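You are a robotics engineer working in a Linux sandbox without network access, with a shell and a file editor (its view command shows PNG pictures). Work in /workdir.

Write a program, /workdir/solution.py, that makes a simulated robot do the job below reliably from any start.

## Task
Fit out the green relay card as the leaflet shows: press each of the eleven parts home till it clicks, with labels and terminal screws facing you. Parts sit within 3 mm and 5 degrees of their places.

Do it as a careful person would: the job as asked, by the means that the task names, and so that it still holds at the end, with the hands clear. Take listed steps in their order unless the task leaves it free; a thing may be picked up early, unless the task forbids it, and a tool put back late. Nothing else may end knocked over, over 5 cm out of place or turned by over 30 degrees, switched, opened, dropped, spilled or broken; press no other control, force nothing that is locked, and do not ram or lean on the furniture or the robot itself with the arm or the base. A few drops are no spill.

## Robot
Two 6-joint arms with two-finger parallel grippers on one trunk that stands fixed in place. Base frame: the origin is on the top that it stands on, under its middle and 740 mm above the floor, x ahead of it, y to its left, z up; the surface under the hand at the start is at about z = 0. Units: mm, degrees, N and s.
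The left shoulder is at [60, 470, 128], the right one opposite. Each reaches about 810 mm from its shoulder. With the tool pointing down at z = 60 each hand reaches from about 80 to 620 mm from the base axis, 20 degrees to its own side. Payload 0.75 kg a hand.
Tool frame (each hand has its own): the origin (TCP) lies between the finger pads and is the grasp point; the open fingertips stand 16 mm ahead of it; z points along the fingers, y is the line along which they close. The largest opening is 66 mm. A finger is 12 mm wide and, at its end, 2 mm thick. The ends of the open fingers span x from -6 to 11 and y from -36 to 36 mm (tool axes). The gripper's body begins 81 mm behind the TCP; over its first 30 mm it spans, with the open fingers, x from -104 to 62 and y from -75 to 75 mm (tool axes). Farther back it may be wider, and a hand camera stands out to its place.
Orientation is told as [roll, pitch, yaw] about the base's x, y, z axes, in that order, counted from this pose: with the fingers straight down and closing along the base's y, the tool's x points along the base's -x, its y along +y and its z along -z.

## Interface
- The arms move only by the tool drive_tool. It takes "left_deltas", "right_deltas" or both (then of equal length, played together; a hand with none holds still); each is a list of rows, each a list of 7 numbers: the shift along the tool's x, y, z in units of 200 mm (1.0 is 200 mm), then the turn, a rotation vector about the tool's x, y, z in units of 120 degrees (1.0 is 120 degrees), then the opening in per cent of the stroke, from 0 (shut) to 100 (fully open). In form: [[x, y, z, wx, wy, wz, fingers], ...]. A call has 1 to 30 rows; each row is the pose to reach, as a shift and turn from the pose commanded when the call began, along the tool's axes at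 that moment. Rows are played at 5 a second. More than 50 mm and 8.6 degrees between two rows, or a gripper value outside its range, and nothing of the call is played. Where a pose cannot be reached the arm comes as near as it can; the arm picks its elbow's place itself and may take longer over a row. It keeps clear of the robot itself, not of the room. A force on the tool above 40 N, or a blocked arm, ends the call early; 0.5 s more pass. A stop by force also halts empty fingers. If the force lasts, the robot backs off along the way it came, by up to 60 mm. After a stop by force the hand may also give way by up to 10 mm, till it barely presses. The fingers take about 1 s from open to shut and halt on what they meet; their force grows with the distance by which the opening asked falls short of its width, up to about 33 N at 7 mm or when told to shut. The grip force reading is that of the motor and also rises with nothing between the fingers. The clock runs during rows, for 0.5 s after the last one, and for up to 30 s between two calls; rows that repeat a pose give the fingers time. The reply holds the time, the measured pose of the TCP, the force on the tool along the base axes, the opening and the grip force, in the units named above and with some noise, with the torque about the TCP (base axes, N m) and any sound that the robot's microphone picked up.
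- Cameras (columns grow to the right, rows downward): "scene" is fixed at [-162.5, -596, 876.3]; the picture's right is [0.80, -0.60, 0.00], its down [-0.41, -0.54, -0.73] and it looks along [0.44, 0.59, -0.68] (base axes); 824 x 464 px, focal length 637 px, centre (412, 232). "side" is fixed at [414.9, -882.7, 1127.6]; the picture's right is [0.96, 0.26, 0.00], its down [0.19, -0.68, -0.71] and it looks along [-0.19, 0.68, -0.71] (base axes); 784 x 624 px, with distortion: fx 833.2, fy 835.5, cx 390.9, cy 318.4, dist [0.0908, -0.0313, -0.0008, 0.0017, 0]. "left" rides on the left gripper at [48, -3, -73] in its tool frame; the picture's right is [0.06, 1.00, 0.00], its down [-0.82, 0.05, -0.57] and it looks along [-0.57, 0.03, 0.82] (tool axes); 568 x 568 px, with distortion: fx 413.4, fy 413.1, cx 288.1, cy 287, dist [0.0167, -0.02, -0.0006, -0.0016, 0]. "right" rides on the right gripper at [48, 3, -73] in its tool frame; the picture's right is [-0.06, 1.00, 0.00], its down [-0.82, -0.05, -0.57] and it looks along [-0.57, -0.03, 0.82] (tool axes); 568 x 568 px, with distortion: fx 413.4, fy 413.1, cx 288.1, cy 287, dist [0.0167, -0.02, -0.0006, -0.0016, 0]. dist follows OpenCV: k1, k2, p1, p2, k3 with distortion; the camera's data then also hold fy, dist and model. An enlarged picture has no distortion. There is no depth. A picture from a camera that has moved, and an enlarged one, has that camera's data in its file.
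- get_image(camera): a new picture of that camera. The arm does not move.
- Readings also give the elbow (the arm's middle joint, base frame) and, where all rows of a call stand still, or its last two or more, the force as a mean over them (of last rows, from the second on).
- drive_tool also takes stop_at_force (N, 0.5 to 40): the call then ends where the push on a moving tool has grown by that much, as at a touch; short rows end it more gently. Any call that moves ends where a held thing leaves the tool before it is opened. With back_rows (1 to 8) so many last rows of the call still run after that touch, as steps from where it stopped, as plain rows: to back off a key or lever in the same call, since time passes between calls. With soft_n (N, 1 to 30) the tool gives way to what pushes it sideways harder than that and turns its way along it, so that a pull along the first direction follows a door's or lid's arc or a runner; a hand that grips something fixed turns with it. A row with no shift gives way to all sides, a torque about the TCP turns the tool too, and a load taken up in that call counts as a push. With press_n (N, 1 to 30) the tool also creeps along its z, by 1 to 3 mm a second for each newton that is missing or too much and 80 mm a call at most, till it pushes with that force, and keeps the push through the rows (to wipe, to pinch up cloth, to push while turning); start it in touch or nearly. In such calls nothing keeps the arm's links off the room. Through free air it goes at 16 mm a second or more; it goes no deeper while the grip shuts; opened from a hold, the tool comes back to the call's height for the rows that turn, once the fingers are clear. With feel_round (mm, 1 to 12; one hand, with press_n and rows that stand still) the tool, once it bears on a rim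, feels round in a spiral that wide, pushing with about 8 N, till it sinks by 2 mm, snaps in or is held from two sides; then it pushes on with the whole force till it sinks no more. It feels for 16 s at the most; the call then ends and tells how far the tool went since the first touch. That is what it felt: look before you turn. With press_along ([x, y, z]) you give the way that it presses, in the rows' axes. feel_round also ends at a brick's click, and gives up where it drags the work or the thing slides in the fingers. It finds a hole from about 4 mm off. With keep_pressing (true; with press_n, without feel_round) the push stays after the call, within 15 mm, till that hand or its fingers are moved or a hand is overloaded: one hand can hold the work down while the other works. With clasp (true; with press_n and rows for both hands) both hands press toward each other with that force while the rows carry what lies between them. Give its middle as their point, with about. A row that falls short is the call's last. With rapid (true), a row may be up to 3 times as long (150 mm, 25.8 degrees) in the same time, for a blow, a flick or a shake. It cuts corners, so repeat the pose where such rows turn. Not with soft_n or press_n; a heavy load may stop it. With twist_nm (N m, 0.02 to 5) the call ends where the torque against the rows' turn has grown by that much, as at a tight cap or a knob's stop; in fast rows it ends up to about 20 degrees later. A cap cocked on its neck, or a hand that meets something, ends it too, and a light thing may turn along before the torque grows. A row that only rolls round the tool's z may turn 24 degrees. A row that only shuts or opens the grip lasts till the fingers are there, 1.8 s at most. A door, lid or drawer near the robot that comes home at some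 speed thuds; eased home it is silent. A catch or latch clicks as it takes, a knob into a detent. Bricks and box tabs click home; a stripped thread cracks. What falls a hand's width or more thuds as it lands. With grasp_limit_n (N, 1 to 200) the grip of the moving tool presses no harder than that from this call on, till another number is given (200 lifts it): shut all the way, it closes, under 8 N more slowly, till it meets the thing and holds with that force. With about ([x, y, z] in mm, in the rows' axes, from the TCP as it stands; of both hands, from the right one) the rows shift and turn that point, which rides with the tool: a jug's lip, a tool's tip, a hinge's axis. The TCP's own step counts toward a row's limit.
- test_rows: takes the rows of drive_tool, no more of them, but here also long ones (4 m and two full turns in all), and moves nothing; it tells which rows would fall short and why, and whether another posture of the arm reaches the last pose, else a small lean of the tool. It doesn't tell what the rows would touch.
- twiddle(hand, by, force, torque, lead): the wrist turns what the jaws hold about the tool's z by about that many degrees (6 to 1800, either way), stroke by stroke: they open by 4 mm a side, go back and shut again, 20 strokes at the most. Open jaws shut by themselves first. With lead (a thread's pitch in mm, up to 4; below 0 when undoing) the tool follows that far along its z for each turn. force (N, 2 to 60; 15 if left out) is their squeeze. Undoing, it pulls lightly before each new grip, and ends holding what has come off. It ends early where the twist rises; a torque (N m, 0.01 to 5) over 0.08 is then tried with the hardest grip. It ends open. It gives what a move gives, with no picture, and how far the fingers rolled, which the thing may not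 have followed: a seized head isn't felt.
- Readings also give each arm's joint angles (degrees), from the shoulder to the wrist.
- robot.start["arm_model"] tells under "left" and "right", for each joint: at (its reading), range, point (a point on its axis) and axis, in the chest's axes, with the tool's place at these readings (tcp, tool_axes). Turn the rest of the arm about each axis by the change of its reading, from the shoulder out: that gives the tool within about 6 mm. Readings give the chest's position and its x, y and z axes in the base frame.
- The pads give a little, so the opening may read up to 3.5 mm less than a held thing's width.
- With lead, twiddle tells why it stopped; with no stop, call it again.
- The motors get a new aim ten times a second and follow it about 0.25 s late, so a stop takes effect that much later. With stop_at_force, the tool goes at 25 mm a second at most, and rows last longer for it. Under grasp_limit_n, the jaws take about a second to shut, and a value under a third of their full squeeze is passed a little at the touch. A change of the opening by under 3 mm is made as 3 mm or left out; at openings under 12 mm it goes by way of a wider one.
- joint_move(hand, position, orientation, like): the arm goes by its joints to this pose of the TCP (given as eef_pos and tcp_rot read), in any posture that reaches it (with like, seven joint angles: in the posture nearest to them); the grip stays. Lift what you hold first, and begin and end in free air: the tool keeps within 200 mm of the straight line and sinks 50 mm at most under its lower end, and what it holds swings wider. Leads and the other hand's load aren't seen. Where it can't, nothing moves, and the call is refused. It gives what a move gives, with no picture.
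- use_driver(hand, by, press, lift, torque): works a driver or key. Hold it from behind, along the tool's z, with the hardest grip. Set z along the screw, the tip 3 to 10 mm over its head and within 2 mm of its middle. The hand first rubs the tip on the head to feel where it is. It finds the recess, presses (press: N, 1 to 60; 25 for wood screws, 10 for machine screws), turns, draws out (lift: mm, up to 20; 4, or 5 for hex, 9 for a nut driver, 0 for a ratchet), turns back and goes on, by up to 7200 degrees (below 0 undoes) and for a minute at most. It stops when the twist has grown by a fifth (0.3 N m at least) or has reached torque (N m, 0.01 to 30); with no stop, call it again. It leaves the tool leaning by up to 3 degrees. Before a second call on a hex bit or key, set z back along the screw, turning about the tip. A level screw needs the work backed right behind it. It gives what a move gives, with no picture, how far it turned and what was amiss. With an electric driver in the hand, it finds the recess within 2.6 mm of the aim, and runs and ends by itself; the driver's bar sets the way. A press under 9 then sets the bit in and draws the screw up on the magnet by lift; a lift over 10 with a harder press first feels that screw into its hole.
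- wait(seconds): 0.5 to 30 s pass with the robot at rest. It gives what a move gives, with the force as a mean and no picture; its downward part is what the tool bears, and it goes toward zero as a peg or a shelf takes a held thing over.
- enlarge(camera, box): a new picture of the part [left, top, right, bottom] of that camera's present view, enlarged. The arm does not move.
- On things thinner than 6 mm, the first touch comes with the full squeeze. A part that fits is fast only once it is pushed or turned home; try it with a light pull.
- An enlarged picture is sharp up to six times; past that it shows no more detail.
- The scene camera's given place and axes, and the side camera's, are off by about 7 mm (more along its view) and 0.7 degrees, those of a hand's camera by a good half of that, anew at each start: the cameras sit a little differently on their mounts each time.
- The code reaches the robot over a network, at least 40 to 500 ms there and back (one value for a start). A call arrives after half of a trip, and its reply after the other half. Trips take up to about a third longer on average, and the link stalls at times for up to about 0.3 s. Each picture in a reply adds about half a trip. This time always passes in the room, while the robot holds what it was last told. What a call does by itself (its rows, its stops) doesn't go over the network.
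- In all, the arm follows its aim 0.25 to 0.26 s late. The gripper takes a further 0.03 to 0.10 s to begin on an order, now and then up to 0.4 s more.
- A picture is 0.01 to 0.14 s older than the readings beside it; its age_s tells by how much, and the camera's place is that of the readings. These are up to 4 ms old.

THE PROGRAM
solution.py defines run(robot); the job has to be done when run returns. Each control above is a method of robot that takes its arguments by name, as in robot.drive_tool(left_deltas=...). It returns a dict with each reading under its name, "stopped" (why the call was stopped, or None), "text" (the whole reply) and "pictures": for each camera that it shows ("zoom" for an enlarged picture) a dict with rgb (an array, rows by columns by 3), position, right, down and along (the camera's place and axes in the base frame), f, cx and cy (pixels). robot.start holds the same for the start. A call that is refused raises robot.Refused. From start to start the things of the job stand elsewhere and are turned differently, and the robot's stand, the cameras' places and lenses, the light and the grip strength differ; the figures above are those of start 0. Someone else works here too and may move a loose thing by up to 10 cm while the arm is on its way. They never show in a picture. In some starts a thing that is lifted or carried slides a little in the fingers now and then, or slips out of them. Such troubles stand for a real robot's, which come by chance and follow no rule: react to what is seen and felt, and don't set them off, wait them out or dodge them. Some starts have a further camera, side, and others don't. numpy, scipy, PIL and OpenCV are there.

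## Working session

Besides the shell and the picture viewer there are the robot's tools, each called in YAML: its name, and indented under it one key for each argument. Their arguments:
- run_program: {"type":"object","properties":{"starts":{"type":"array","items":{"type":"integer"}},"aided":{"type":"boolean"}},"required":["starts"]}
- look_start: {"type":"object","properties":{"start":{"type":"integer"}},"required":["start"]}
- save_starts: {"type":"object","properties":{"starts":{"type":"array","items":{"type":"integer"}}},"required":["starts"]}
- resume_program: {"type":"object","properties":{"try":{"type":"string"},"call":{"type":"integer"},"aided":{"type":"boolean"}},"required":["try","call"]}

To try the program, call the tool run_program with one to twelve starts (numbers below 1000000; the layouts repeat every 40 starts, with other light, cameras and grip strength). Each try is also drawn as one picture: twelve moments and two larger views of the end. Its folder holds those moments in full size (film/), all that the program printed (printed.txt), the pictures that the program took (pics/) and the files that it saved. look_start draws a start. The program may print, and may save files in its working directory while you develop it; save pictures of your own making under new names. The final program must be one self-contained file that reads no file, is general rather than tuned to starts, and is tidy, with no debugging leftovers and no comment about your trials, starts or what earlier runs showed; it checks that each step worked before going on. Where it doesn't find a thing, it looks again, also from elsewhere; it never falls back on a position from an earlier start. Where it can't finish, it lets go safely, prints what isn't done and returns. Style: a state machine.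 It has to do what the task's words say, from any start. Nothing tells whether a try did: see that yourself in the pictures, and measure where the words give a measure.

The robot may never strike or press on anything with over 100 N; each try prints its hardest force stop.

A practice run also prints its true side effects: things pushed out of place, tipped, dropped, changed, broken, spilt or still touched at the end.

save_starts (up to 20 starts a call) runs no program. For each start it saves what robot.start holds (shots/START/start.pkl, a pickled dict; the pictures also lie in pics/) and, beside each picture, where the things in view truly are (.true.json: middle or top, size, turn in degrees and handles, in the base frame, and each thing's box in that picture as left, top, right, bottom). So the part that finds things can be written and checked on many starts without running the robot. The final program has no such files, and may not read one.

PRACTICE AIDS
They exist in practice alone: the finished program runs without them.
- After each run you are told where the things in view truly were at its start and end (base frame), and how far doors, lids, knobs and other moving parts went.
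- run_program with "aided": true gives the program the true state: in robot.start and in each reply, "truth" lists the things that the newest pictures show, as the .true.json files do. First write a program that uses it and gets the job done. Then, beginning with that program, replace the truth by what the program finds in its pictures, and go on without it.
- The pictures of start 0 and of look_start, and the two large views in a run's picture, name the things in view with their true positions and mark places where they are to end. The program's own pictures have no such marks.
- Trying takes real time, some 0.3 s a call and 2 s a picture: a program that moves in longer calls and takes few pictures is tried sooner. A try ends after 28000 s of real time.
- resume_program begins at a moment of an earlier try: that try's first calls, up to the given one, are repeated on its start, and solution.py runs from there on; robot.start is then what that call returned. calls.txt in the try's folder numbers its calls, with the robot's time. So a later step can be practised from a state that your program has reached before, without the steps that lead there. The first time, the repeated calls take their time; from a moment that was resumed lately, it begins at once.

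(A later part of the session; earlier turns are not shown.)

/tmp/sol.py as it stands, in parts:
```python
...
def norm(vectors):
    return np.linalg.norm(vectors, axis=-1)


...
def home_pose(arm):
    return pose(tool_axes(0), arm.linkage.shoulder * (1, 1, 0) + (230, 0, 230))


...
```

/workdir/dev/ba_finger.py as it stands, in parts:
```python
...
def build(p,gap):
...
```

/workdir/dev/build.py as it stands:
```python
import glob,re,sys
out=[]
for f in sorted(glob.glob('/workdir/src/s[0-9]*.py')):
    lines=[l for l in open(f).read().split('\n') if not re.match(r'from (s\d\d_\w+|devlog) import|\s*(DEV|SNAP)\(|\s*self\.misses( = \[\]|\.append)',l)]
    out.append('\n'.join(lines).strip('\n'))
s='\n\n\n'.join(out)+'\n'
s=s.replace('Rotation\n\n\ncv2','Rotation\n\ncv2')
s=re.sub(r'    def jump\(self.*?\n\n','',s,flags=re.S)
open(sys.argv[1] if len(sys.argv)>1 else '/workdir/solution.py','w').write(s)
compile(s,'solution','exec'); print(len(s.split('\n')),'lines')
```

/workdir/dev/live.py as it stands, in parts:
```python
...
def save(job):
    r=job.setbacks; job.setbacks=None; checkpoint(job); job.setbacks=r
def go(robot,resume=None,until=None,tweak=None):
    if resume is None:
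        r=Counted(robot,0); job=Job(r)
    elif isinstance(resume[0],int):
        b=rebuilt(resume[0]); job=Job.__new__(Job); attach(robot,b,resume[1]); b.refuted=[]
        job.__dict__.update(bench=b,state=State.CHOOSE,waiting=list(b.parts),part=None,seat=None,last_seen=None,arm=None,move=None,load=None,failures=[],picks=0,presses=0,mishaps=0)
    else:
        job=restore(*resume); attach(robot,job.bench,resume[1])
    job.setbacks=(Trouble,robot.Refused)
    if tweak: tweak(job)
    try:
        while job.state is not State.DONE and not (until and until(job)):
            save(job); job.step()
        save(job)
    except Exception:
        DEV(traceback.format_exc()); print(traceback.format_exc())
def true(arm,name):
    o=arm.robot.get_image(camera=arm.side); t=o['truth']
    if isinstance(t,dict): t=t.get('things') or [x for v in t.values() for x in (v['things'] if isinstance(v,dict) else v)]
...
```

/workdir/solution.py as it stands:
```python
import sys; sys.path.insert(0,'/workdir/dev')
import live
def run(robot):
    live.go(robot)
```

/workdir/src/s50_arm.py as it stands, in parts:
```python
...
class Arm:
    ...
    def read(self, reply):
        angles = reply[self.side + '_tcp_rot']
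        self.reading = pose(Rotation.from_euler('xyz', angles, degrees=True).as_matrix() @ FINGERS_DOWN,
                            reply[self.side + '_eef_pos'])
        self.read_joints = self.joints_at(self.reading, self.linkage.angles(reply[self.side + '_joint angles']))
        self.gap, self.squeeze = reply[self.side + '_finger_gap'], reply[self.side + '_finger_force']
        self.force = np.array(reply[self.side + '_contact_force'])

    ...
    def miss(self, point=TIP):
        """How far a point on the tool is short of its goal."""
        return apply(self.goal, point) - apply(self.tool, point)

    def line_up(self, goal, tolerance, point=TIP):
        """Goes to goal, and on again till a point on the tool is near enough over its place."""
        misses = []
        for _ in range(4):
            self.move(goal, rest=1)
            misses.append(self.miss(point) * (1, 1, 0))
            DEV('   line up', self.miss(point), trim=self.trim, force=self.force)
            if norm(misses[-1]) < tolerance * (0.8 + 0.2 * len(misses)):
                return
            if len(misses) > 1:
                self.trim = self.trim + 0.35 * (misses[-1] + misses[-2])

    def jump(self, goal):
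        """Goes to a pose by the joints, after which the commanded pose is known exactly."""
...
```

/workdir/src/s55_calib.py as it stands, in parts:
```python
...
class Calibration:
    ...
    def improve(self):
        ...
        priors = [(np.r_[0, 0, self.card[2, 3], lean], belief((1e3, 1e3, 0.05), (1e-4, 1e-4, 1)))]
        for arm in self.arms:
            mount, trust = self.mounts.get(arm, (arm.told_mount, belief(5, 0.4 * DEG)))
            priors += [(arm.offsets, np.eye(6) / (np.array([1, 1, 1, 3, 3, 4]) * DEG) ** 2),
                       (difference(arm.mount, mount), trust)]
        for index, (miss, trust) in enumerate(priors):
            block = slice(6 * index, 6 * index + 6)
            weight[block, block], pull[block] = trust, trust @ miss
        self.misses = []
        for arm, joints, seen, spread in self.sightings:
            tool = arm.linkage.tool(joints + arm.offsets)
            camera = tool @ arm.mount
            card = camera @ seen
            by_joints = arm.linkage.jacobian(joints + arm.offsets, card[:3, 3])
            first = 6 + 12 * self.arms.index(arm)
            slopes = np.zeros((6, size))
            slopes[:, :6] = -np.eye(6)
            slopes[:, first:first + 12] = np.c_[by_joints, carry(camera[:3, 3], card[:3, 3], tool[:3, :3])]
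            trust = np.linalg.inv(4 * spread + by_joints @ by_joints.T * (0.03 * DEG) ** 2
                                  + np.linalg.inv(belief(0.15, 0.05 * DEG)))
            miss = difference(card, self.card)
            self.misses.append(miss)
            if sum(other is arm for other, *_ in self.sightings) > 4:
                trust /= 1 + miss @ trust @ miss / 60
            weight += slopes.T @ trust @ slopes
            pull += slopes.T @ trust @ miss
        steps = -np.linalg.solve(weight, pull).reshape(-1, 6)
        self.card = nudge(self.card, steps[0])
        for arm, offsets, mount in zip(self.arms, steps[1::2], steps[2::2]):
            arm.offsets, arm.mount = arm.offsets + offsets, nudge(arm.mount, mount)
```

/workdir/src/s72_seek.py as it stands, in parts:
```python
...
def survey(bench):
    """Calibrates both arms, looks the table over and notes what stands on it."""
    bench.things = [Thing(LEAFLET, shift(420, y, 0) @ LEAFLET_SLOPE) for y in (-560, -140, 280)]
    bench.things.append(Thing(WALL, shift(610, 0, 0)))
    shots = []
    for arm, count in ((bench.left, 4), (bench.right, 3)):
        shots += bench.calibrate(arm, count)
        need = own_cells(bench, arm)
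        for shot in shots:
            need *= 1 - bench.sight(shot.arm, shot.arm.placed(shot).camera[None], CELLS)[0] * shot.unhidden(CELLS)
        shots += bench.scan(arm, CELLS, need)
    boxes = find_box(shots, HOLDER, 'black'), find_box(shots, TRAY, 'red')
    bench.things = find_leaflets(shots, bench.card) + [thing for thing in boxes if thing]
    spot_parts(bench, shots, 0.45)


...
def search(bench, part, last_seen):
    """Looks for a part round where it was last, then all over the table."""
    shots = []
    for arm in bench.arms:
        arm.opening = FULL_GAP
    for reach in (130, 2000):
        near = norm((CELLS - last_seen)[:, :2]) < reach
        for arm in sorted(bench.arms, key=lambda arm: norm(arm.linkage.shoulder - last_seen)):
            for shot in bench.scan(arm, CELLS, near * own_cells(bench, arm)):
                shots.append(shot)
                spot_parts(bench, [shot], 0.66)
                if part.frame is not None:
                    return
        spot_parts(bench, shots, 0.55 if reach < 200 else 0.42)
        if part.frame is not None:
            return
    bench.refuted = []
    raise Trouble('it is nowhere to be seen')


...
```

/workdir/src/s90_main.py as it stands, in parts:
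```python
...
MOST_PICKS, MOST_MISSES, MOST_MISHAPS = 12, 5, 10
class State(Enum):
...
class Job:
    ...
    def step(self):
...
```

```bash
cd /workdir && for s in 0 2 3 4; do echo "== $s"; grep -h TROUBLE runs/025_start$s/log.txt | cut -d' ' -f3- | sed 's/^.*TROUBLE//' | cut -c1-80| sort | uniq -c; grep -c spotted runs/025_start$s/log.txt; done; grep -h -E "== (CARRY|VERIFY)|SOUND| enter |rocked|press|seat |in hand" runs/025_start[02]/log.txt | cut -c1-170 | head -150
```

```text
== 0
      2  a pose is out of reach
      2  it does not go into its socket
      1  it is not where it was thought to be
      1  it no longer lies as it did
     75  the fingers did not get down beside it
      4  there is no clear way
12
== 2
      7  it does not go into its socket
      1  it is not where it was thought to be
      2  it no longer lies as it did
     84  the fingers did not get down beside it
      1  the hand was stopped on its way: stopped in row 21 (right hand): the held thing
      1  the hand was stopped on its way: stopped in row 5 (left hand): the held thing l
      1  the hand was stopped: stopped in row 9 (left hand): the force on the tool passe
14
== 3
      1  it does not go into its socket
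      1  it is not where it was thought to be
    101  the fingers did not get down beside it
12
== 4
      3  it does not go into its socket
      2  it no longer lies as it did
    105  the fingers did not get down beside it
11
 307 #118 in hand 0.92 4 first=0.91 slip=[0.0 0.2 -0.1 | -0.0 1.6 -0.5] gap=17.80
 328 #133 == CARRY red fuse
 339 #136 in hand 0.69 29 first=0.67 slip=[0.2 -0.3 -1.7 | -0.1 -0.3 -0.4] gap=17.80
 345 #140 enter [0.2 1.1 8.7 | 1.0 -0.4 -0.4] force=[-3.3 7.4 12.0]
 349 #141 rocked [-0.1 0.7 7.3 | 1.6 -0.2 -0.5] force=[0.10 -2.3 3.7] gap=17.80
 353 #143 in hand 0.71 29 first=0.71 slip=[-0.0 0.2 0.1 | 0.1 0.0 0.1] gap=17.80
 362 #148 enter [-0.6 0.4 8.2 | 0.5 -0.3 0.4] force=[0.50 -1.60 5.5]
 366 #149 rocked [-0.7 0.3 7.3 | 0.9 -0.1 0.9] force=[3.1 -6.0 3.8] gap=17.80
 370 #151 in hand 0.66 29 first=0.65 slip=[-0.1 0.1 0.5 | 0.1 0.3 0.0] gap=17.80
 377 #156 enter [-1.4 -1.8 7.3 | 0.8 -0.6 -0.1] force=[-0.20 0.60 4.7]
 381 #157 rocked [-3.0 -1.8 7.2 | 1.1 -0.3 1.0] force=[3.2 -5.8 3.3] gap=17.80
 385 #159 in hand 0.57 29 first=0.57 slip=[0.9 0.0 0.7 | 0.0 3.3 0.1] gap=17.80
 394 #164 enter [0.1 0.4 8.6 | 1.2 -0.3 -0.1] force=[-3.8 6.1 8.8]
 398 #165 rocked [-0.6 0.2 6.9 | 1.9 -0.2 -0.1] force=[1.00 -1.90 4.2] gap=17.80
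 401 #167 in hand 0.61 29 first=0.59 slip=[0.7 -0.2 0.5 | -0.1 3.0 -0.2] gap=17.80
 406 #170 enter [-0.4 -0.0 6.6 | 1.2 -0.4 -0.0] force=[0.30 0.00 5.9]
 410 #171 rocked [-1.4 0.2 5.9 | 1.8 -0.3 -0.1] force=[2.3 -0.80 5.6] gap=17.80
 454 #190 in hand 0.83 4 first=0.83 slip=[-0.5 0.1 -0.8 | -0.4 1.1 0.0] gap=17.80
 479 #205 == CARRY red fuse
 491 #208 in hand 0.70 29 first=0.70 slip=[-0.2 0.1 -0.0 | 0.1 0.6 -0.1] gap=17.80
 497 #212 enter [0.0 2.1 6.6 | 1.0 -0.0 0.2] force=[-0.40 -0.30 1.60]
 501 #213 rocked [0.3 0.7 5.7 | 1.8 0.1 -0.3] force=[-2.4 0.30 6.7] gap=17.80
 504 #214 rocked [0.4 0.7 4.6 | 2.7 0.1 -0.5] force=[-1.80 2.1 7.3] gap=17.80
 508 #216 in hand 0.73 4 first=0.73 slip=[-0.1 0.0 -0.1 | 0.0 -1.0 -0.0] gap=17.80
 514 #220 enter [0.3 0.4 7.2 | 0.9 -0.2 0.1] force=[0.20 1.20 2.9]
 517 #221 rocked [0.0 0.4 5.8 | 1.2 -0.0 0.5] force=[3.1 -5.7 1.00] gap=17.80
 520 #223 in hand 0.72 4 first=0.72 slip=[0.0 -0.0 0.1 | 0.0 0.0 -0.1] gap=17.80
 524 #226 enter [-2.7 1.4 6.6 | 0.6 -0.2 0.2] force=[0.10 -0.60 4.7]
 528 #227 rocked [-3.4 2.6 6.6 | 0.8 -0.2 1.0] force=[-1.20 1.00 7.7] gap=17.80
 531 #229 in hand 0.75 4 first=0.75 slip=[0.0 -0.0 0.0 | -0.2 0.1 0.1] gap=17.80
 537 #232 enter [-0.6 0.4 7.0 | 0.6 -0.0 0.1] force=[-0.90 -1.30 4.6]
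 540 #233 rocked [-0.8 0.3 5.8 | 1.1 0.2 0.2] force=[1.30 -3.5 3.7] gap=17.80
 543 #235 in hand 0.61 29 first=0.58 slip=[0.8 0.0 0.5 | 0.0 3.0 0.0] gap=17.80
 548 #239 enter [0.0 -0.0 7.1 | 1.0 -0.3 0.2] force=[1.00 0.50 2.9]
 552 #240 rocked [-0.3 0.1 5.6 | 1.3 -0.1 0.9] force=[2.7 -4.2 4.1] gap=17.80
 556 #241 rocked [-0.7 0.0 4.9 | 1.7 0.2 1.6] force=[1.70 -3.6 2.0] gap=17.80
 719 #331 in hand 0.89 4 first=0.89 slip=[1.8 -0.1 0.5 | 0.3 -1.2 0.2] gap=17.80
 772 #361 == CARRY beige fuse
 780 #363 in hand 0.74 4 first=0.74 slip=[-0.5 -0.0 -0.1 | -0.0 -0.0 -0.0] gap=17.70
 785 #368 enter [1.0 -1.2 6.3 | -1.0 0.0 -0.1] force=[0.20 0.00 1.60]
 788 #369 rocked [1.7 0.9 4.9 | -1.6 0.3 -0.1] force=[-0.40 1.10 6.8] gap=17.70
 792 #370 rocked [2.1 0.8 3.9 | -2.2 0.4 -0.2] force=[2.5 4.2 6.2] gap=17.70
 795 #372 in hand 0.74 4 first=0.74 slip=[0.4 0.0 0.1 | -0.1 1.4 0.5] gap=17.70
 802 #377 enter [1.0 -1.6 5.4 | -1.1 0.2 0.1] force=[-0.60 -0.90 3.3]
 805 #378 rocked [1.9 0.4 4.0 | -1.6 0.6 0.5] force=[-1.90 -4.1 7.8] gap=17.70
 808 #379 rocked [2.0 0.4 3.1 | -1.9 1.1 0.5] force=[-2.3 -6.2 8.4] gap=17.70
 809 #380    press 3.00 [-0.06 0.04 -0.20] force=[-2.0 -4.5 8.1] gap=17.70 stopped=None
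 810 #381    press 8.00 [-0.55 -0.13 -0.72] force=[0.50 1.80 12.3] gap=17.70 stopped=None
 811 #382   SOUND heard: snap
 811 #382    press 12.00 [-0.60 -2.2 -5.6] force=[1.20 5.7 13.4] gap=17.70 stopped=None
 811 #382 pressed True [0.7 -0.9 -2.6 | 2.2 -2.6 0.2]
 815 #385 == VERIFY beige fuse
 816 #386 seat 0.48 [0.8 -0.2 -0.1 | 0.7 2.3 0.2]
 816 #386    snap 68 seat 0.48
1649 #792 == CARRY grey terminal block
1655 #794 in hand 0.82 4 first=0.82 slip=[1.3 1.2 -0.4 | -2.7 5.1 -0.4] gap=29.20
1658 #796 in hand 0.91 4 first=0.91 slip=[-2.0 -0.4 -0.1 | 0.8 -4.8 0.1] gap=29.20
1665 #801 enter [-1.7 1.0 8.9 | 1.2 0.3 -0.1] force=[0.90 -0.20 8.0]
1669 #802 rocked [-1.9 1.2 3.8 | 2.2 0.1 0.3] force=[1.40 5.7 2.1] gap=29.20
1671 #803   SOUND heard: snap
1671 #803    press 15.00 [-0.60 0.55 -2.2] force=[1.60 7.1 17.7] gap=29.20 stopped=None
1671 #803 pressed True [-2.5 1.0 1.5 | 3.1 0.3 0.5]
1674 #806 == VERIFY grey terminal block
1675 #807 seat 0.96 [-0.8 0.4 1.7 | 0.6 2.3 -0.7]
1675 #807    snap 178 seat 0.96
1715 #822 in hand 0.94 4 first=0.94 slip=[-0.0 -0.1 -0.6 | 0.8 0.4 -0.1] gap=19.20
1783 #858 == CARRY green terminal block
1794 #861 in hand 0.65 29 first=0.65 slip=[1.1 -0.2 0.3 | 0.7 -0.2 -0.1] gap=19.20
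1801 #866 enter [0.6 2.4 14.7 | 1.3 0.7 -0.2] force=[-0.10 -0.50 13.2]
1804 #867 rocked [5.9 -0.5 10.0 | 2.1 -0.2 -0.2] force=[-0.70 -2.2 0.30] gap=19.10
1808 #869 in hand 0.69 29 first=0.69 slip=[-0.2 0.4 0.1 | -1.0 -0.4 0.3] gap=19.10
1815 #874 enter [-3.3 -0.2 9.8 | 1.0 0.6 0.4] force=[0.80 5.3 -0.40]
1819 #875 rocked [-5.2 2.7 11.6 | 1.8 0.5 0.3] force=[0.40 2.3 0.90] gap=19.10
1823 #877 in hand 0.67 29 first=0.67 slip=[2.6 -0.1 0.4 | 0.1 6.5 0.2] gap=19.10
1829 #881 enter [-3.3 0.2 8.8 | 1.0 0.2 0.1] force=[-0.10 1.70 11.0]
1834 #882 rocked [-1.5 -10.3 3.7 | 1.1 -0.9 0.9] force=[-3.8 -7.2 -1.20] gap=19.10
1838 #883 rocked [-1.4 -10.2 -1.7 | 1.6 -1.4 0.7] force=[0.70 2.0 3.6] gap=19.20
1843 #885 in hand 0.71 29 first=0.71 slip=[1.2 -0.2 -0.4 | 0.5 2.5 -0.3] gap=19.20
1849 #888 enter [-1.3 2.3 14.1 | 1.2 0.6 0.2] force=[-0.90 -3.5 11.7]
1853 #889 rocked [0.3 2.0 9.2 | 1.3 -0.3 0.2] force=[-2.0 -7.4 -0.40] gap=19.10
1858 #891 in hand 0.69 29 first=0.69 slip=[2.1 -0.1 -0.4 | 0.2 5.4 -0.2] gap=19.10
1865 #895 enter [0.9 -0.8 2.7 | 0.9 -0.2 0.1] force=[-0.20 -1.70 -0.70]
1869 #896 rocked [1.3 -1.0 1.0 | 2.0 -0.3 0.2] force=[-0.10 1.00 7.2] gap=19.10
1872 #897   SOUND heard: snap
1872 #897    press 15.00 [-0.11 0.46 -1.06] force=[0.10 -0.10 18.1] gap=19.10 stopped=None
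1872 #897 pressed True [0.8 -0.7 -0.1 | 3.1 -0.2 0.3]
1876 #900 == VERIFY green terminal block
1878 #901 seat 0.68 [0.1 -1.2 1.9 | 0.8 -0.1 0.1]
1878 #901    snap 193 seat 0.68
 334 #126 in hand 0.83 4 first=0.83 slip=[-0.8 0.1 -0.5 | -0.2 1.1 0.4] gap=17.80
 359 #141 == CARRY red fuse
 371 #144 in hand 0.49 29 first=0.49 slip=[-0.4 0.0 -0.1 | 0.0 -0.3 -0.0] gap=17.80
 377 #148 enter [-0.2 3.0 6.5 | 1.2 0.2 0.2] force=[-0.70 0.60 1.80]
 380 #149 rocked [-0.4 4.5 5.3 | 1.8 0.5 0.5] force=[2.0 -1.00 6.1] gap=17.80
 384 #150 rocked [-0.4 5.2 5.3 | 2.4 0.6 0.5] force=[-1.10 -0.70 4.7] gap=17.80
 387 #152 in hand 0.48 29 first=0.48 slip=[0.0 0.0 0.0 | -0.0 -0.1 0.0] gap=17.80
 394 #156 enter [-0.2 0.5 6.8 | 1.3 -0.1 -0.0] force=[-0.90 2.5 7.3]
 398 #157 rocked [-0.5 0.3 5.1 | 1.9 0.0 0.2] force=[0.70 -0.30 4.1] gap=17.80
 402 #158 rocked [-0.3 0.0 4.4 | 2.7 0.0 0.4] force=[1.40 -1.40 4.5] gap=17.80
 406 #160 in hand 0.51 29 first=0.50 slip=[0.5 -0.0 0.3 | 0.0 1.9 -0.2] gap=17.80
 410 #162 enter [-2.0 0.3 5.9 | 0.8 0.0 0.4] force=[-1.60 -1.00 4.6]
 414 #163 rocked [-2.3 1.0 6.0 | 1.5 0.1 0.7] force=[1.90 -0.50 5.6] gap=17.80
 418 #165 in hand 0.45 29 first=0.41 slip=[1.0 0.1 -1.5 | 0.1 0.9 -0.0] gap=17.80
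 424 #169 enter [1.1 0.5 8.5 | 1.2 -0.2 -0.0] force=[-4.4 6.0 10.9]
 428 #170 rocked [0.7 -0.0 7.0 | 1.6 -0.0 0.7] force=[2.2 -1.90 3.8] gap=17.80
 432 #172 in hand 0.56 29 first=0.55 slip=[-1.3 -0.1 -0.6 | -0.0 -4.6 -0.1] gap=17.80
 436 #174 in hand 0.50 29 first=0.50 slip=[0.1 0.0 0.1 | 0.0 0.5 0.0] gap=17.80
 443 #178 enter [-0.2 0.1 7.7 | 1.0 -0.2 0.8] force=[1.40 -1.90 3.8]
 447 #179 rocked [-0.4 0.1 5.9 | 1.4 -0.0 1.5] force=[2.8 -4.2 2.9] gap=17.80
 475 #196 == CARRY red fuse
 481 #198 in hand 0.66 29 first=0.40 slip=[5.4 -0.1 -5.1 | -0.7 21.5 -0.7] gap=3.80
 485 #200 in hand 0.64 29 first=0.61 slip=[0.5 0.1 -0.2 | -0.2 2.8 -0.4] gap=3.80
 492 #205 enter [-0.4 -0.5 6.8 | 0.9 -0.2 0.3] force=[-0.20 -0.50 1.00]
 496 #206 rocked [0.4 -4.0 5.1 | 1.7 0.2 0.1] force=[-0.90 -0.30 6.1] gap=3.80
 500 #207 rocked [0.2 -3.8 5.1 | 2.5 0.4 -0.1] force=[0.30 -0.60 6.5] gap=3.80
 503 #209 in hand 0.63 29 first=0.55 slip=[1.1 -0.1 -1.7 | -0.3 1.1 0.1] gap=3.80
 511 #214 enter [-0.7 -0.4 6.9 | 0.8 -0.1 0.2] force=[-1.40 0.20 5.6]
 515 #215 rocked [-0.6 -1.2 6.7 | 1.6 -0.1 0.1] force=[-0.50 -2.1 7.4] gap=3.80
 518 #217 in hand 0.63 29 first=0.63 slip=[0.0 0.1 -0.0 | -0.3 0.3 -0.1] gap=3.80
 524 #220 enter [-2.5 0.7 10.8 | 1.2 -0.2 0.1] force=[-4.5 3.7 14.1]
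 528 #221 rocked [-4.0 0.9 10.8 | 2.1 -0.0 0.1] force=[2.6 -2.9 4.3] gap=3.80
 531 #223 in hand 0.64 29 first=0.64 slip=[-0.0 0.2 -0.0 | -0.6 -0.1 0.4] gap=3.80
 534 #225 enter [-0.2 0.7 6.9 | 0.9 -0.1 0.2] force=[0.40 -0.70 2.0]
 537 #226 rocked [-0.6 0.7 6.7 | 1.7 -0.1 0.1] force=[2.0 -3.5 6.0] gap=3.80
 541 #228 in hand 0.61 29 first=0.61 slip=[-0.1 0.0 0.1 | -0.3 -0.6 -0.1] gap=3.80
 547 #233 enter [-2.8 -1.9 10.9 | 1.4 -0.4 -0.2] force=[-3.8 2.6 14.6]
 550 #234 rocked [-6.6 -3.1 10.9 | 2.4 -0.4 -0.3] force=[1.70 -2.4 5.9] gap=3.80
 649 #277 == CARRY red fuse
 660 #280 in hand 0.54 29 first=0.54 slip=[0.4 0.0 0.2 | 0.1 -0.0 -0.2] gap=17.80
 666 #285 enter [-0.1 0.3 6.8 | 1.0 0.1 0.2] force=[-0.10 -0.20 3.1]
 670 #286 rocked [-0.3 0.2 5.5 | 1.5 0.2 0.7] force=[2.0 -2.2 2.8] gap=17.80
 673 #287 rocked [-0.3 0.2 5.0 | 2.1 0.3 1.2] force=[1.70 -2.8 3.6] gap=17.80
 677 #289 in hand 0.52 29 first=0.52 slip=[0.0 0.0 0.0 | -0.0 0.0 -0.0] gap=17.80
 683 #293 enter [-0.8 -0.2 7.3 | 0.7 0.1 0.4] force=[-0.50 0.10 5.4]
 687 #294 rocked [-0.9 0.1 5.4 | 1.1 0.3 1.0] force=[2.8 -3.8 3.3] gap=17.80
 690 #295 rocked [-0.7 0.1 4.6 | 1.5 0.4 1.6] force=[4.3 -4.8 2.5] gap=17.80
 694 #297 in hand 0.45 29 first=0.45 slip=[0.4 0.0 0.2 | -0.1 1.3 0.2] gap=17.80
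 698 #300 enter [-0.2 0.2 7.1 | 1.1 -0.2 -0.3] force=[-0.60 -0.60 4.2]
 702 #301 rocked [-0.6 0.0 5.3 | 1.6 -0.0 -0.1] force=[2.5 -3.3 1.60] gap=17.80
 705 #302 rocked [-0.5 0.1 4.5 | 1.9 0.1 0.5] force=[1.80 -1.70 4.8] gap=17.80
 709 #304 in hand 0.49 29 first=0.48 slip=[0.1 -0.0 0.1 | -0.0 0.4 -0.1] gap=17.80
 716 #308 enter [-0.1 0.3 6.9 | 1.0 -0.0 -0.3] force=[-2.4 3.2 6.3]
 719 #309 rocked [-0.4 0.3 5.3 | 1.5 0.0 -0.1] force=[3.3 -5.2 1.10] gap=17.80
 723 #310 rocked [-0.4 0.3 4.4 | 2.0 0.1 0.2] force=[1.10 -3.7 4.0] gap=17.80
 727 #312 in hand 0.46 29 first=0.46 slip=[0.2 -0.0 0.1 | -0.0 0.8 -0.1] gap=17.80
 732 #315 enter [-0.9 0.8 8.1 | 1.4 -0.1 -0.0] force=[1.40 0.20 1.70]
 736 #316 rocked [-1.4 0.2 5.9 | 1.7 0.1 0.5] force=[3.7 -5.0 2.5] gap=17.80
 777 #336 in hand 0.67 29 first=0.64 slip=[0.5 0.3 2.2 | -0.4 7.2 -0.0] gap=17.80
 808 #354 in hand 0.87 4 first=0.87 slip=[0.5 0.1 -0.3 | -0.0 1.2 -0.4] gap=17.80
 889 #390 in hand 0.86 4 first=0.78 slip=[0.5 -0.0 1.3 | 0.2 -6.2 0.0] gap=17.80
```

```bash
cd /workdir && cat > dev/ed.py <<'E'
def sub(f,a,b,c=1):
    f='/workdir/src/'+[x for x in __import__('os').listdir('/workdir/src') if x.startswith(f)][0] if '/' not in f else f
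    s=open(f).read(); assert a in s,(f,a); open(f,'w').write(s.replace(a,b,c))
def between(f,a,b,new):
    f='/workdir/src/'+[x for x in __import__('os').listdir('/workdir/src') if x.startswith(f)][0] if '/' not in f else f
    s=open(f).read(); i=s.index(a); j=s.index(b,i) if b else len(s); open(f,'w').write(s[:i]+new+s[j:])
E
cd dev && python - <<'E'
from ed import *
sub('s50',"misses.append(self.miss(point) * (1, 1, 0))","misses.append(self.miss(point))")
sub('s50',"if norm(misses[-1]) < tolerance","if norm(misses[-1] * (1, 1, 0.3)) < tolerance")
sub('s72',"    shots = []\n    for arm, count","    for arm in bench.arms:\n        arm.jump(home_pose(arm))\n    bench.out, shots = set(), []\n    for arm, count")
sub('s55',"        self.misses = []\n","")
sub('s55',"            self.misses.append(miss)\n","")
sub('/workdir/dev/build.py',"s=re.sub(r'    def jump\\(self.*?\\n\\n','',s,flags=re.S)\n","")
sub('/workdir/dev/build.py',"|\\s*self\\.misses( = \\[\\]|\\.append)","")
sub('/workdir/dev/live.py',"def go(robot,resume=None,until=None,tweak=None):","def go(robot,resume=None,until=None,tweak=None,most=8,each=3):")
sub('/workdir/dev/live.py',"            save(job); job.step()\n","""            save(job); job.step()
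            if job.state is State.RECOVER:
                most-=1
                if job.mishaps>=each and job.part: job.mishaps=max(job.mishaps,MOST_MISHAPS)
                if most<0: DEV('ABORT'); break
""")
E
cat > /workdir/dev/lg.sh <<'E'
#!/bin/bash
# short log of runs
for d in /workdir/runs/$1*; do echo "=== $d"; grep -v -E "snap [0-9]+ |== (CHOOSE|SEARCH|ENTER|PRESS |RELEASE|VERIFY|RECOVER|SET_DOWN)|register|lifted|spotted" $d/log.txt | sed -E 's/^ *[0-9]+ //; s/stopped=None//; s/trim=\[0.00 0.00 0.00\] //' | cut -c1-${2:-150}; done
E
chmod +x /workdir/dev/lg.sh; du -sh /workdir/runs; df -h /workdir | tail -1
```

```text
3.5G	/workdir/runs
/dev/vda        252G  5.3G   76G   7% /
```

run_program:
  starts: [0,2,3,4]

```text
start 0: the program ran to its end; ended at 1127 s after 589 calls; force stops 3, the hardest at 51 N; side effects: none; picture: runs/026_start0/film.png
truly, at the start (base frame, mm): plug-in relay middle [412.0, 376.0, 21.0], turned -79.0 degrees; plug-in relay middle [170.0, 252.0, 21.0], turned 99.0 degrees; plug-in relay middle [200.0, 390.0, 21.0], turned -32.0 degrees; timer module middle [345.0, 341.0, 24.0], turned 84.0 degrees; processor module middle [376.0, 270.0, 11.0], turned 11.0 degrees; orange terminal block middle [366.0, -32.0, 12.0], turned -176.0 degrees; green terminal block middle [141.0, -98.0, 8.0], turned -123.0 degrees; grey terminal block middle [242.0, -202.0, 12.0], turned -157.0 degrees; red fuse middle [122.0, -1.0, 3.0], turned 149.0 degrees; beige fuse middle [167.0, -162.0, 3.0], turned -67.0 degrees; fuse cover middle [377.0, 117.0, 16.0], turned 30.0 degrees; clogged element middle [390.0, -440.0, 18.0], turned 90.0 degrees; leaflet middle [541.0, -560.0, 133.0], turned -90.0 degrees; scrap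 tray middle [280.0, -365.0, 15.0], turned -90.0 degrees; parts holder middle [310.0, -135.0, 7.0], turned -90.0 degrees
truly, at the end (base frame, mm): plug-in relay middle [310.0, -17.0, 41.0], turned -90.0 degrees; plug-in relay middle [310.0, 99.0, 41.0], turned -90.0 degrees; plug-in relay middle [310.0, 157.0, 41.0], turned -90.0 degrees; timer module middle [310.0, 41.0, 44.0], turned -90.0 degrees; processor module middle [252.0, 15.0, 27.0], turned -90.0 degrees; orange terminal block middle [190.0, 284.0, 8.0], turned -10.0 degrees; green terminal block middle [189.0, 90.0, 31.0], turned -90.0 degrees; grey terminal block middle [189.0, 5.0, 31.0], turned -90.0 degrees; red fuse middle [252.0, 145.0, 31.0], turned -90.0 degrees; beige fuse middle [252.0, 119.0, 32.0], turned -90.0 degrees; fuse cover middle [252.0, 132.0, 32.0], turned 90.0 degrees; clogged element middle [390.0, -440.0, 18.0], turned 90.0 degrees; scrap tray middle [280.0, -365.0, 15.0], turned -90.0 degrees; leaflet middle [541.0, -560.0, 133.0], turned -90.0 degrees; parts holder middle [310.0, -135.0, 7.0], turned -90.0 degrees
beige fuse: it does not go into its socket
beige fuse: it has slid too far in the fingers
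orange terminal block: the fingers did not get hold of it
orange terminal block: the hand was stopped on its way: stopped in row 8 (left hand): the held thing left the tool; the commanded pose is now the measured one
orange terminal block: it does not go into its socket
Not fitted: orange terminal block

start 2: the program ran to its end; ended at 973 s after 482 calls; force stops 0; side effects: none; picture: runs/026_start2/film.png
truly, at the start (base frame, mm): plug-in relay middle [178.0, 347.0, 21.0], turned 97.0 degrees; plug-in relay middle [293.0, 402.0, 21.0], turned -2.0 degrees; plug-in relay middle [403.0, 330.0, 21.0], turned -60.0 degrees; timer module middle [209.0, 435.0, 24.0], turned 101.0 degrees; processor module middle [308.0, 307.0, 11.0], turned 7.0 degrees; orange terminal block middle [382.0, -172.0, 12.0], turned 96.0 degrees; green terminal block middle [425.0, 28.0, 8.0], turned 157.0 degrees; grey terminal block middle [457.0, 245.0, 12.0], turned 44.0 degrees; red fuse middle [128.0, -50.0, 3.0], turned 113.0 degrees; beige fuse middle [445.0, 92.0, 3.0], turned -148.0 degrees; fuse cover middle [120.0, 82.0, 16.0], turned 21.0 degrees; clogged element middle [440.0, -390.0, 18.0], turned 90.0 degrees; leaflet middle [591.0, -510.0, 133.0], turned -90.0 degrees; scrap tray middle [330.0, -315.0, 15.0], turned -90.0 degrees; parts holder middle [360.0, -85.0, 7.0], turned -90.0 degrees
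truly, at the end (base frame, mm): plug-in relay middle [360.0, 207.0, 41.0], turned -90.0 degrees; plug-in relay middle [293.0, 397.0, 14.0], turned -66.0 degrees; plug-in relay middle [360.0, 149.0, 41.0], turned -90.0 degrees; timer module middle [360.0, 91.0, 44.0], turned -90.0 degrees; processor module middle [302.0, 65.0, 27.0], turned -90.0 degrees; orange terminal block middle [239.0, 205.0, 31.0], turned -90.0 degrees; green terminal block middle [239.0, 140.0, 31.0], turned -90.0 degrees; grey terminal block middle [239.0, 55.0, 31.0], turned -89.0 degrees; red fuse middle [302.0, 195.0, 31.0], turned -90.0 degrees; beige fuse middle [302.0, 169.0, 31.0], turned -90.0 degrees; fuse cover middle [302.0, 182.0, 32.0], turned -90.0 degrees; clogged element middle [440.0, -390.0, 18.0], turned 90.0 degrees; scrap tray middle [330.0, -315.0, 15.0], turned -90.0 degrees; parts holder middle [360.0, -85.0, 7.0], turned -90.0 degrees; leaflet middle [591.0, -510.0, 133.0], turned -90.0 degrees; leaflet middle [598.0, 106.0, 133.0], turned -91.0 degrees
relay: the hand was stopped on its way: stopped in row 13 (left hand): the held thing left the tool; the commanded pose is now the measured one
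relay: it is not where it was thought to be
relay: the hand was stopped on its way: stopped in row 7 (left hand): the held thing left the tool; the commanded pose is now the measured one
grey terminal block: the fingers did not get hold of it
grey terminal block: the fingers did not get down beside it
green terminal block: the fingers did not get down beside it
green terminal block: the fingers did not get down beside it
green terminal block: the hand was stopped: stopped in row 2 (left hand): the held thing left the tool; the commanded pose is now the measured one
orange terminal block: the fingers did not get hold of it

start 3: the program ran to its end; ended at 559 s after 245 calls; force stops 2, the hardest at 52 N; side effects: none; picture: runs/026_start3/film.png
truly, at the start (base frame, mm): plug-in relay middle [214.0, 320.0, 21.0], turned 154.0 degrees; plug-in relay middle [96.0, 327.0, 21.0], turned -58.0 degrees; plug-in relay middle [324.0, 365.0, 21.0], turned 114.0 degrees; timer module middle [390.0, 27.0, 24.0], turned -128.0 degrees; processor module middle [375.0, 441.0, 11.0], turned -170.0 degrees; orange terminal block middle [432.0, -195.0, 12.0], turned -7.0 degrees; green terminal block middle [117.0, -218.0, 8.0], turned -64.0 degrees; grey terminal block middle [532.0, -207.0, 12.0], turned 90.0 degrees; red fuse middle [318.0, -235.0, 3.0], turned 107.0 degrees; beige fuse middle [319.0, -96.0, 3.0], turned 150.0 degrees; fuse cover middle [391.0, -296.0, 16.0], turned -116.0 degrees; parts holder middle [274.0, -141.0, 7.0], turned -86.0 degrees; leaflet middle [552.0, 62.0, 133.0], turned -90.0 degrees; scrap tray middle [280.0, -365.0, 15.0], turned -90.0 degrees
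truly, at the end (base frame, mm): plug-in relay middle [320.0, 310.0, 14.0], turned 99.0 degrees; plug-in relay middle [148.0, 370.0, 14.0], turned -79.0 degrees; plug-in relay middle [355.0, 400.0, 14.0], turned 150.0 degrees; timer module middle [390.0, 27.0, 24.0], turned -128.0 degrees; processor module middle [252.0, 15.0, 27.0], turned -90.0 degrees; orange terminal block middle [432.0, -195.0, 12.0], turned -7.0 degrees; green terminal block middle [117.0, -218.0, 8.0], turned -64.0 degrees; grey terminal block middle [532.0, -207.0, 12.0], turned 90.0 degrees; red fuse middle [252.0, 144.0, 31.0], turned 90.0 degrees; beige fuse middle [252.0, 118.0, 31.0], turned 89.0 degrees; fuse cover middle [252.0, 132.0, 32.0], turned -90.0 degrees; clogged element middle [390.0, -440.0, 18.0], turned 90.0 degrees; scrap tray middle [280.0, -365.0, 15.0], turned -90.0 degrees; leaflet middle [541.0, -560.0, 133.0], turned -90.0 degrees; leaflet middle [552.0, 62.0, 133.0], turned -90.0 degrees; parts holder middle [274.0, -141.0, 7.0], turned -86.0 degrees
red fuse: it is not where it was thought to be
relay: the fingers did not get down beside it
relay: the hand was stopped on its way: stopped in row 2 (left hand): the force on the tool passed its limit at 52 N (the readings are from after the stop); the commanded pose is now the measured one
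relay: the fingers did not get down beside it
relay: the fingers did not get hold of it
relay: the card does not show as it should
relay: it is not where it was thought to be
relay: it is not where it was thought to be
relay: the hand was stopped on its way: stopped in row 15 (left hand): the force on the tool passed its limit at 42 N (the readings are from after the stop); the commanded pose is now the measured one

start 4: the program ran to its end; ended at 999 s after 545 calls; force stops 2, the hardest at 60 N; side effects: none; picture: runs/026_start4/film.png
truly, at the start (base frame, mm): plug-in relay middle [135.0, 112.0, 21.0], turned 176.0 degrees; plug-in relay middle [198.0, 282.0, 21.0], turned -74.0 degrees; plug-in relay middle [384.0, 388.0, 21.0], turned -166.0 degrees; timer module middle [399.0, 332.0, 24.0], turned -153.0 degrees; processor module middle [464.0, 105.0, 11.0], turned -88.0 degrees; orange terminal block middle [415.0, 1.0, 12.0], turned 112.0 degrees; green terminal block middle [224.0, -166.0, 8.0], turned -21.0 degrees; grey terminal block middle [74.0, -61.0, 12.0], turned 70.0 degrees; red fuse middle [410.0, 154.0, 3.0], turned 11.0 degrees; beige fuse middle [342.0, -187.0, 3.0], turned 129.0 degrees; fuse cover middle [412.0, -215.0, 16.0], turned -158.0 degrees; parts holder middle [360.0, -85.0, 7.0], turned -90.0 degrees; leaflet middle [591.0, 120.0, 133.0], turned -90.0 degrees; scrap tray middle [330.0, -315.0, 15.0], turned -90.0 degrees; clogged element middle [440.0, -390.0, 18.0], turned 90.0 degrees
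truly, at the end (base frame, mm): plug-in relay middle [360.0, 207.0, 41.0], turned -88.0 degrees; plug-in relay middle [360.0, 149.0, 41.0], turned -89.0 degrees; plug-in relay middle [360.0, 33.0, 41.0], turned -88.0 degrees; timer module middle [360.0, 91.0, 44.0], turned -88.0 degrees; processor module middle [302.0, 65.0, 27.0], turned -90.0 degrees; orange terminal block middle [239.0, 205.0, 31.0], turned -90.0 degrees; green terminal block middle [239.0, 140.0, 31.0], turned -90.0 degrees; grey terminal block middle [239.0, 55.0, 31.0], turned -90.0 degrees; red fuse middle [302.0, 338.0, 3.0], turned 90.0 degrees; beige fuse middle [145.0, 192.0, 10.0], turned 173.0 degrees; fuse cover middle [302.0, 182.0, 32.0], turned 90.0 degrees; clogged element middle [440.0, -390.0, 18.0], turned 90.0 degrees; scrap tray middle [330.0, -315.0, 15.0], turned -90.0 degrees; leaflet middle [591.0, -510.0, 133.0], turned -90.0 degrees
red fuse: it has turned in the fingers
red fuse: the hand was stopped on its way: stopped in row 1 (left hand): the held thing left the tool; the commanded pose is now the measured one
red fuse: it has slid too far in the fingers
beige fuse: it does not go into its socket
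beige fuse: it does not go into its socket
beige fuse: it has slid too far in the fingers
green terminal block: the fingers did not get down beside it
green terminal block: the fingers did not get down beside it
Not fitted: red fuse, beige fuse
```

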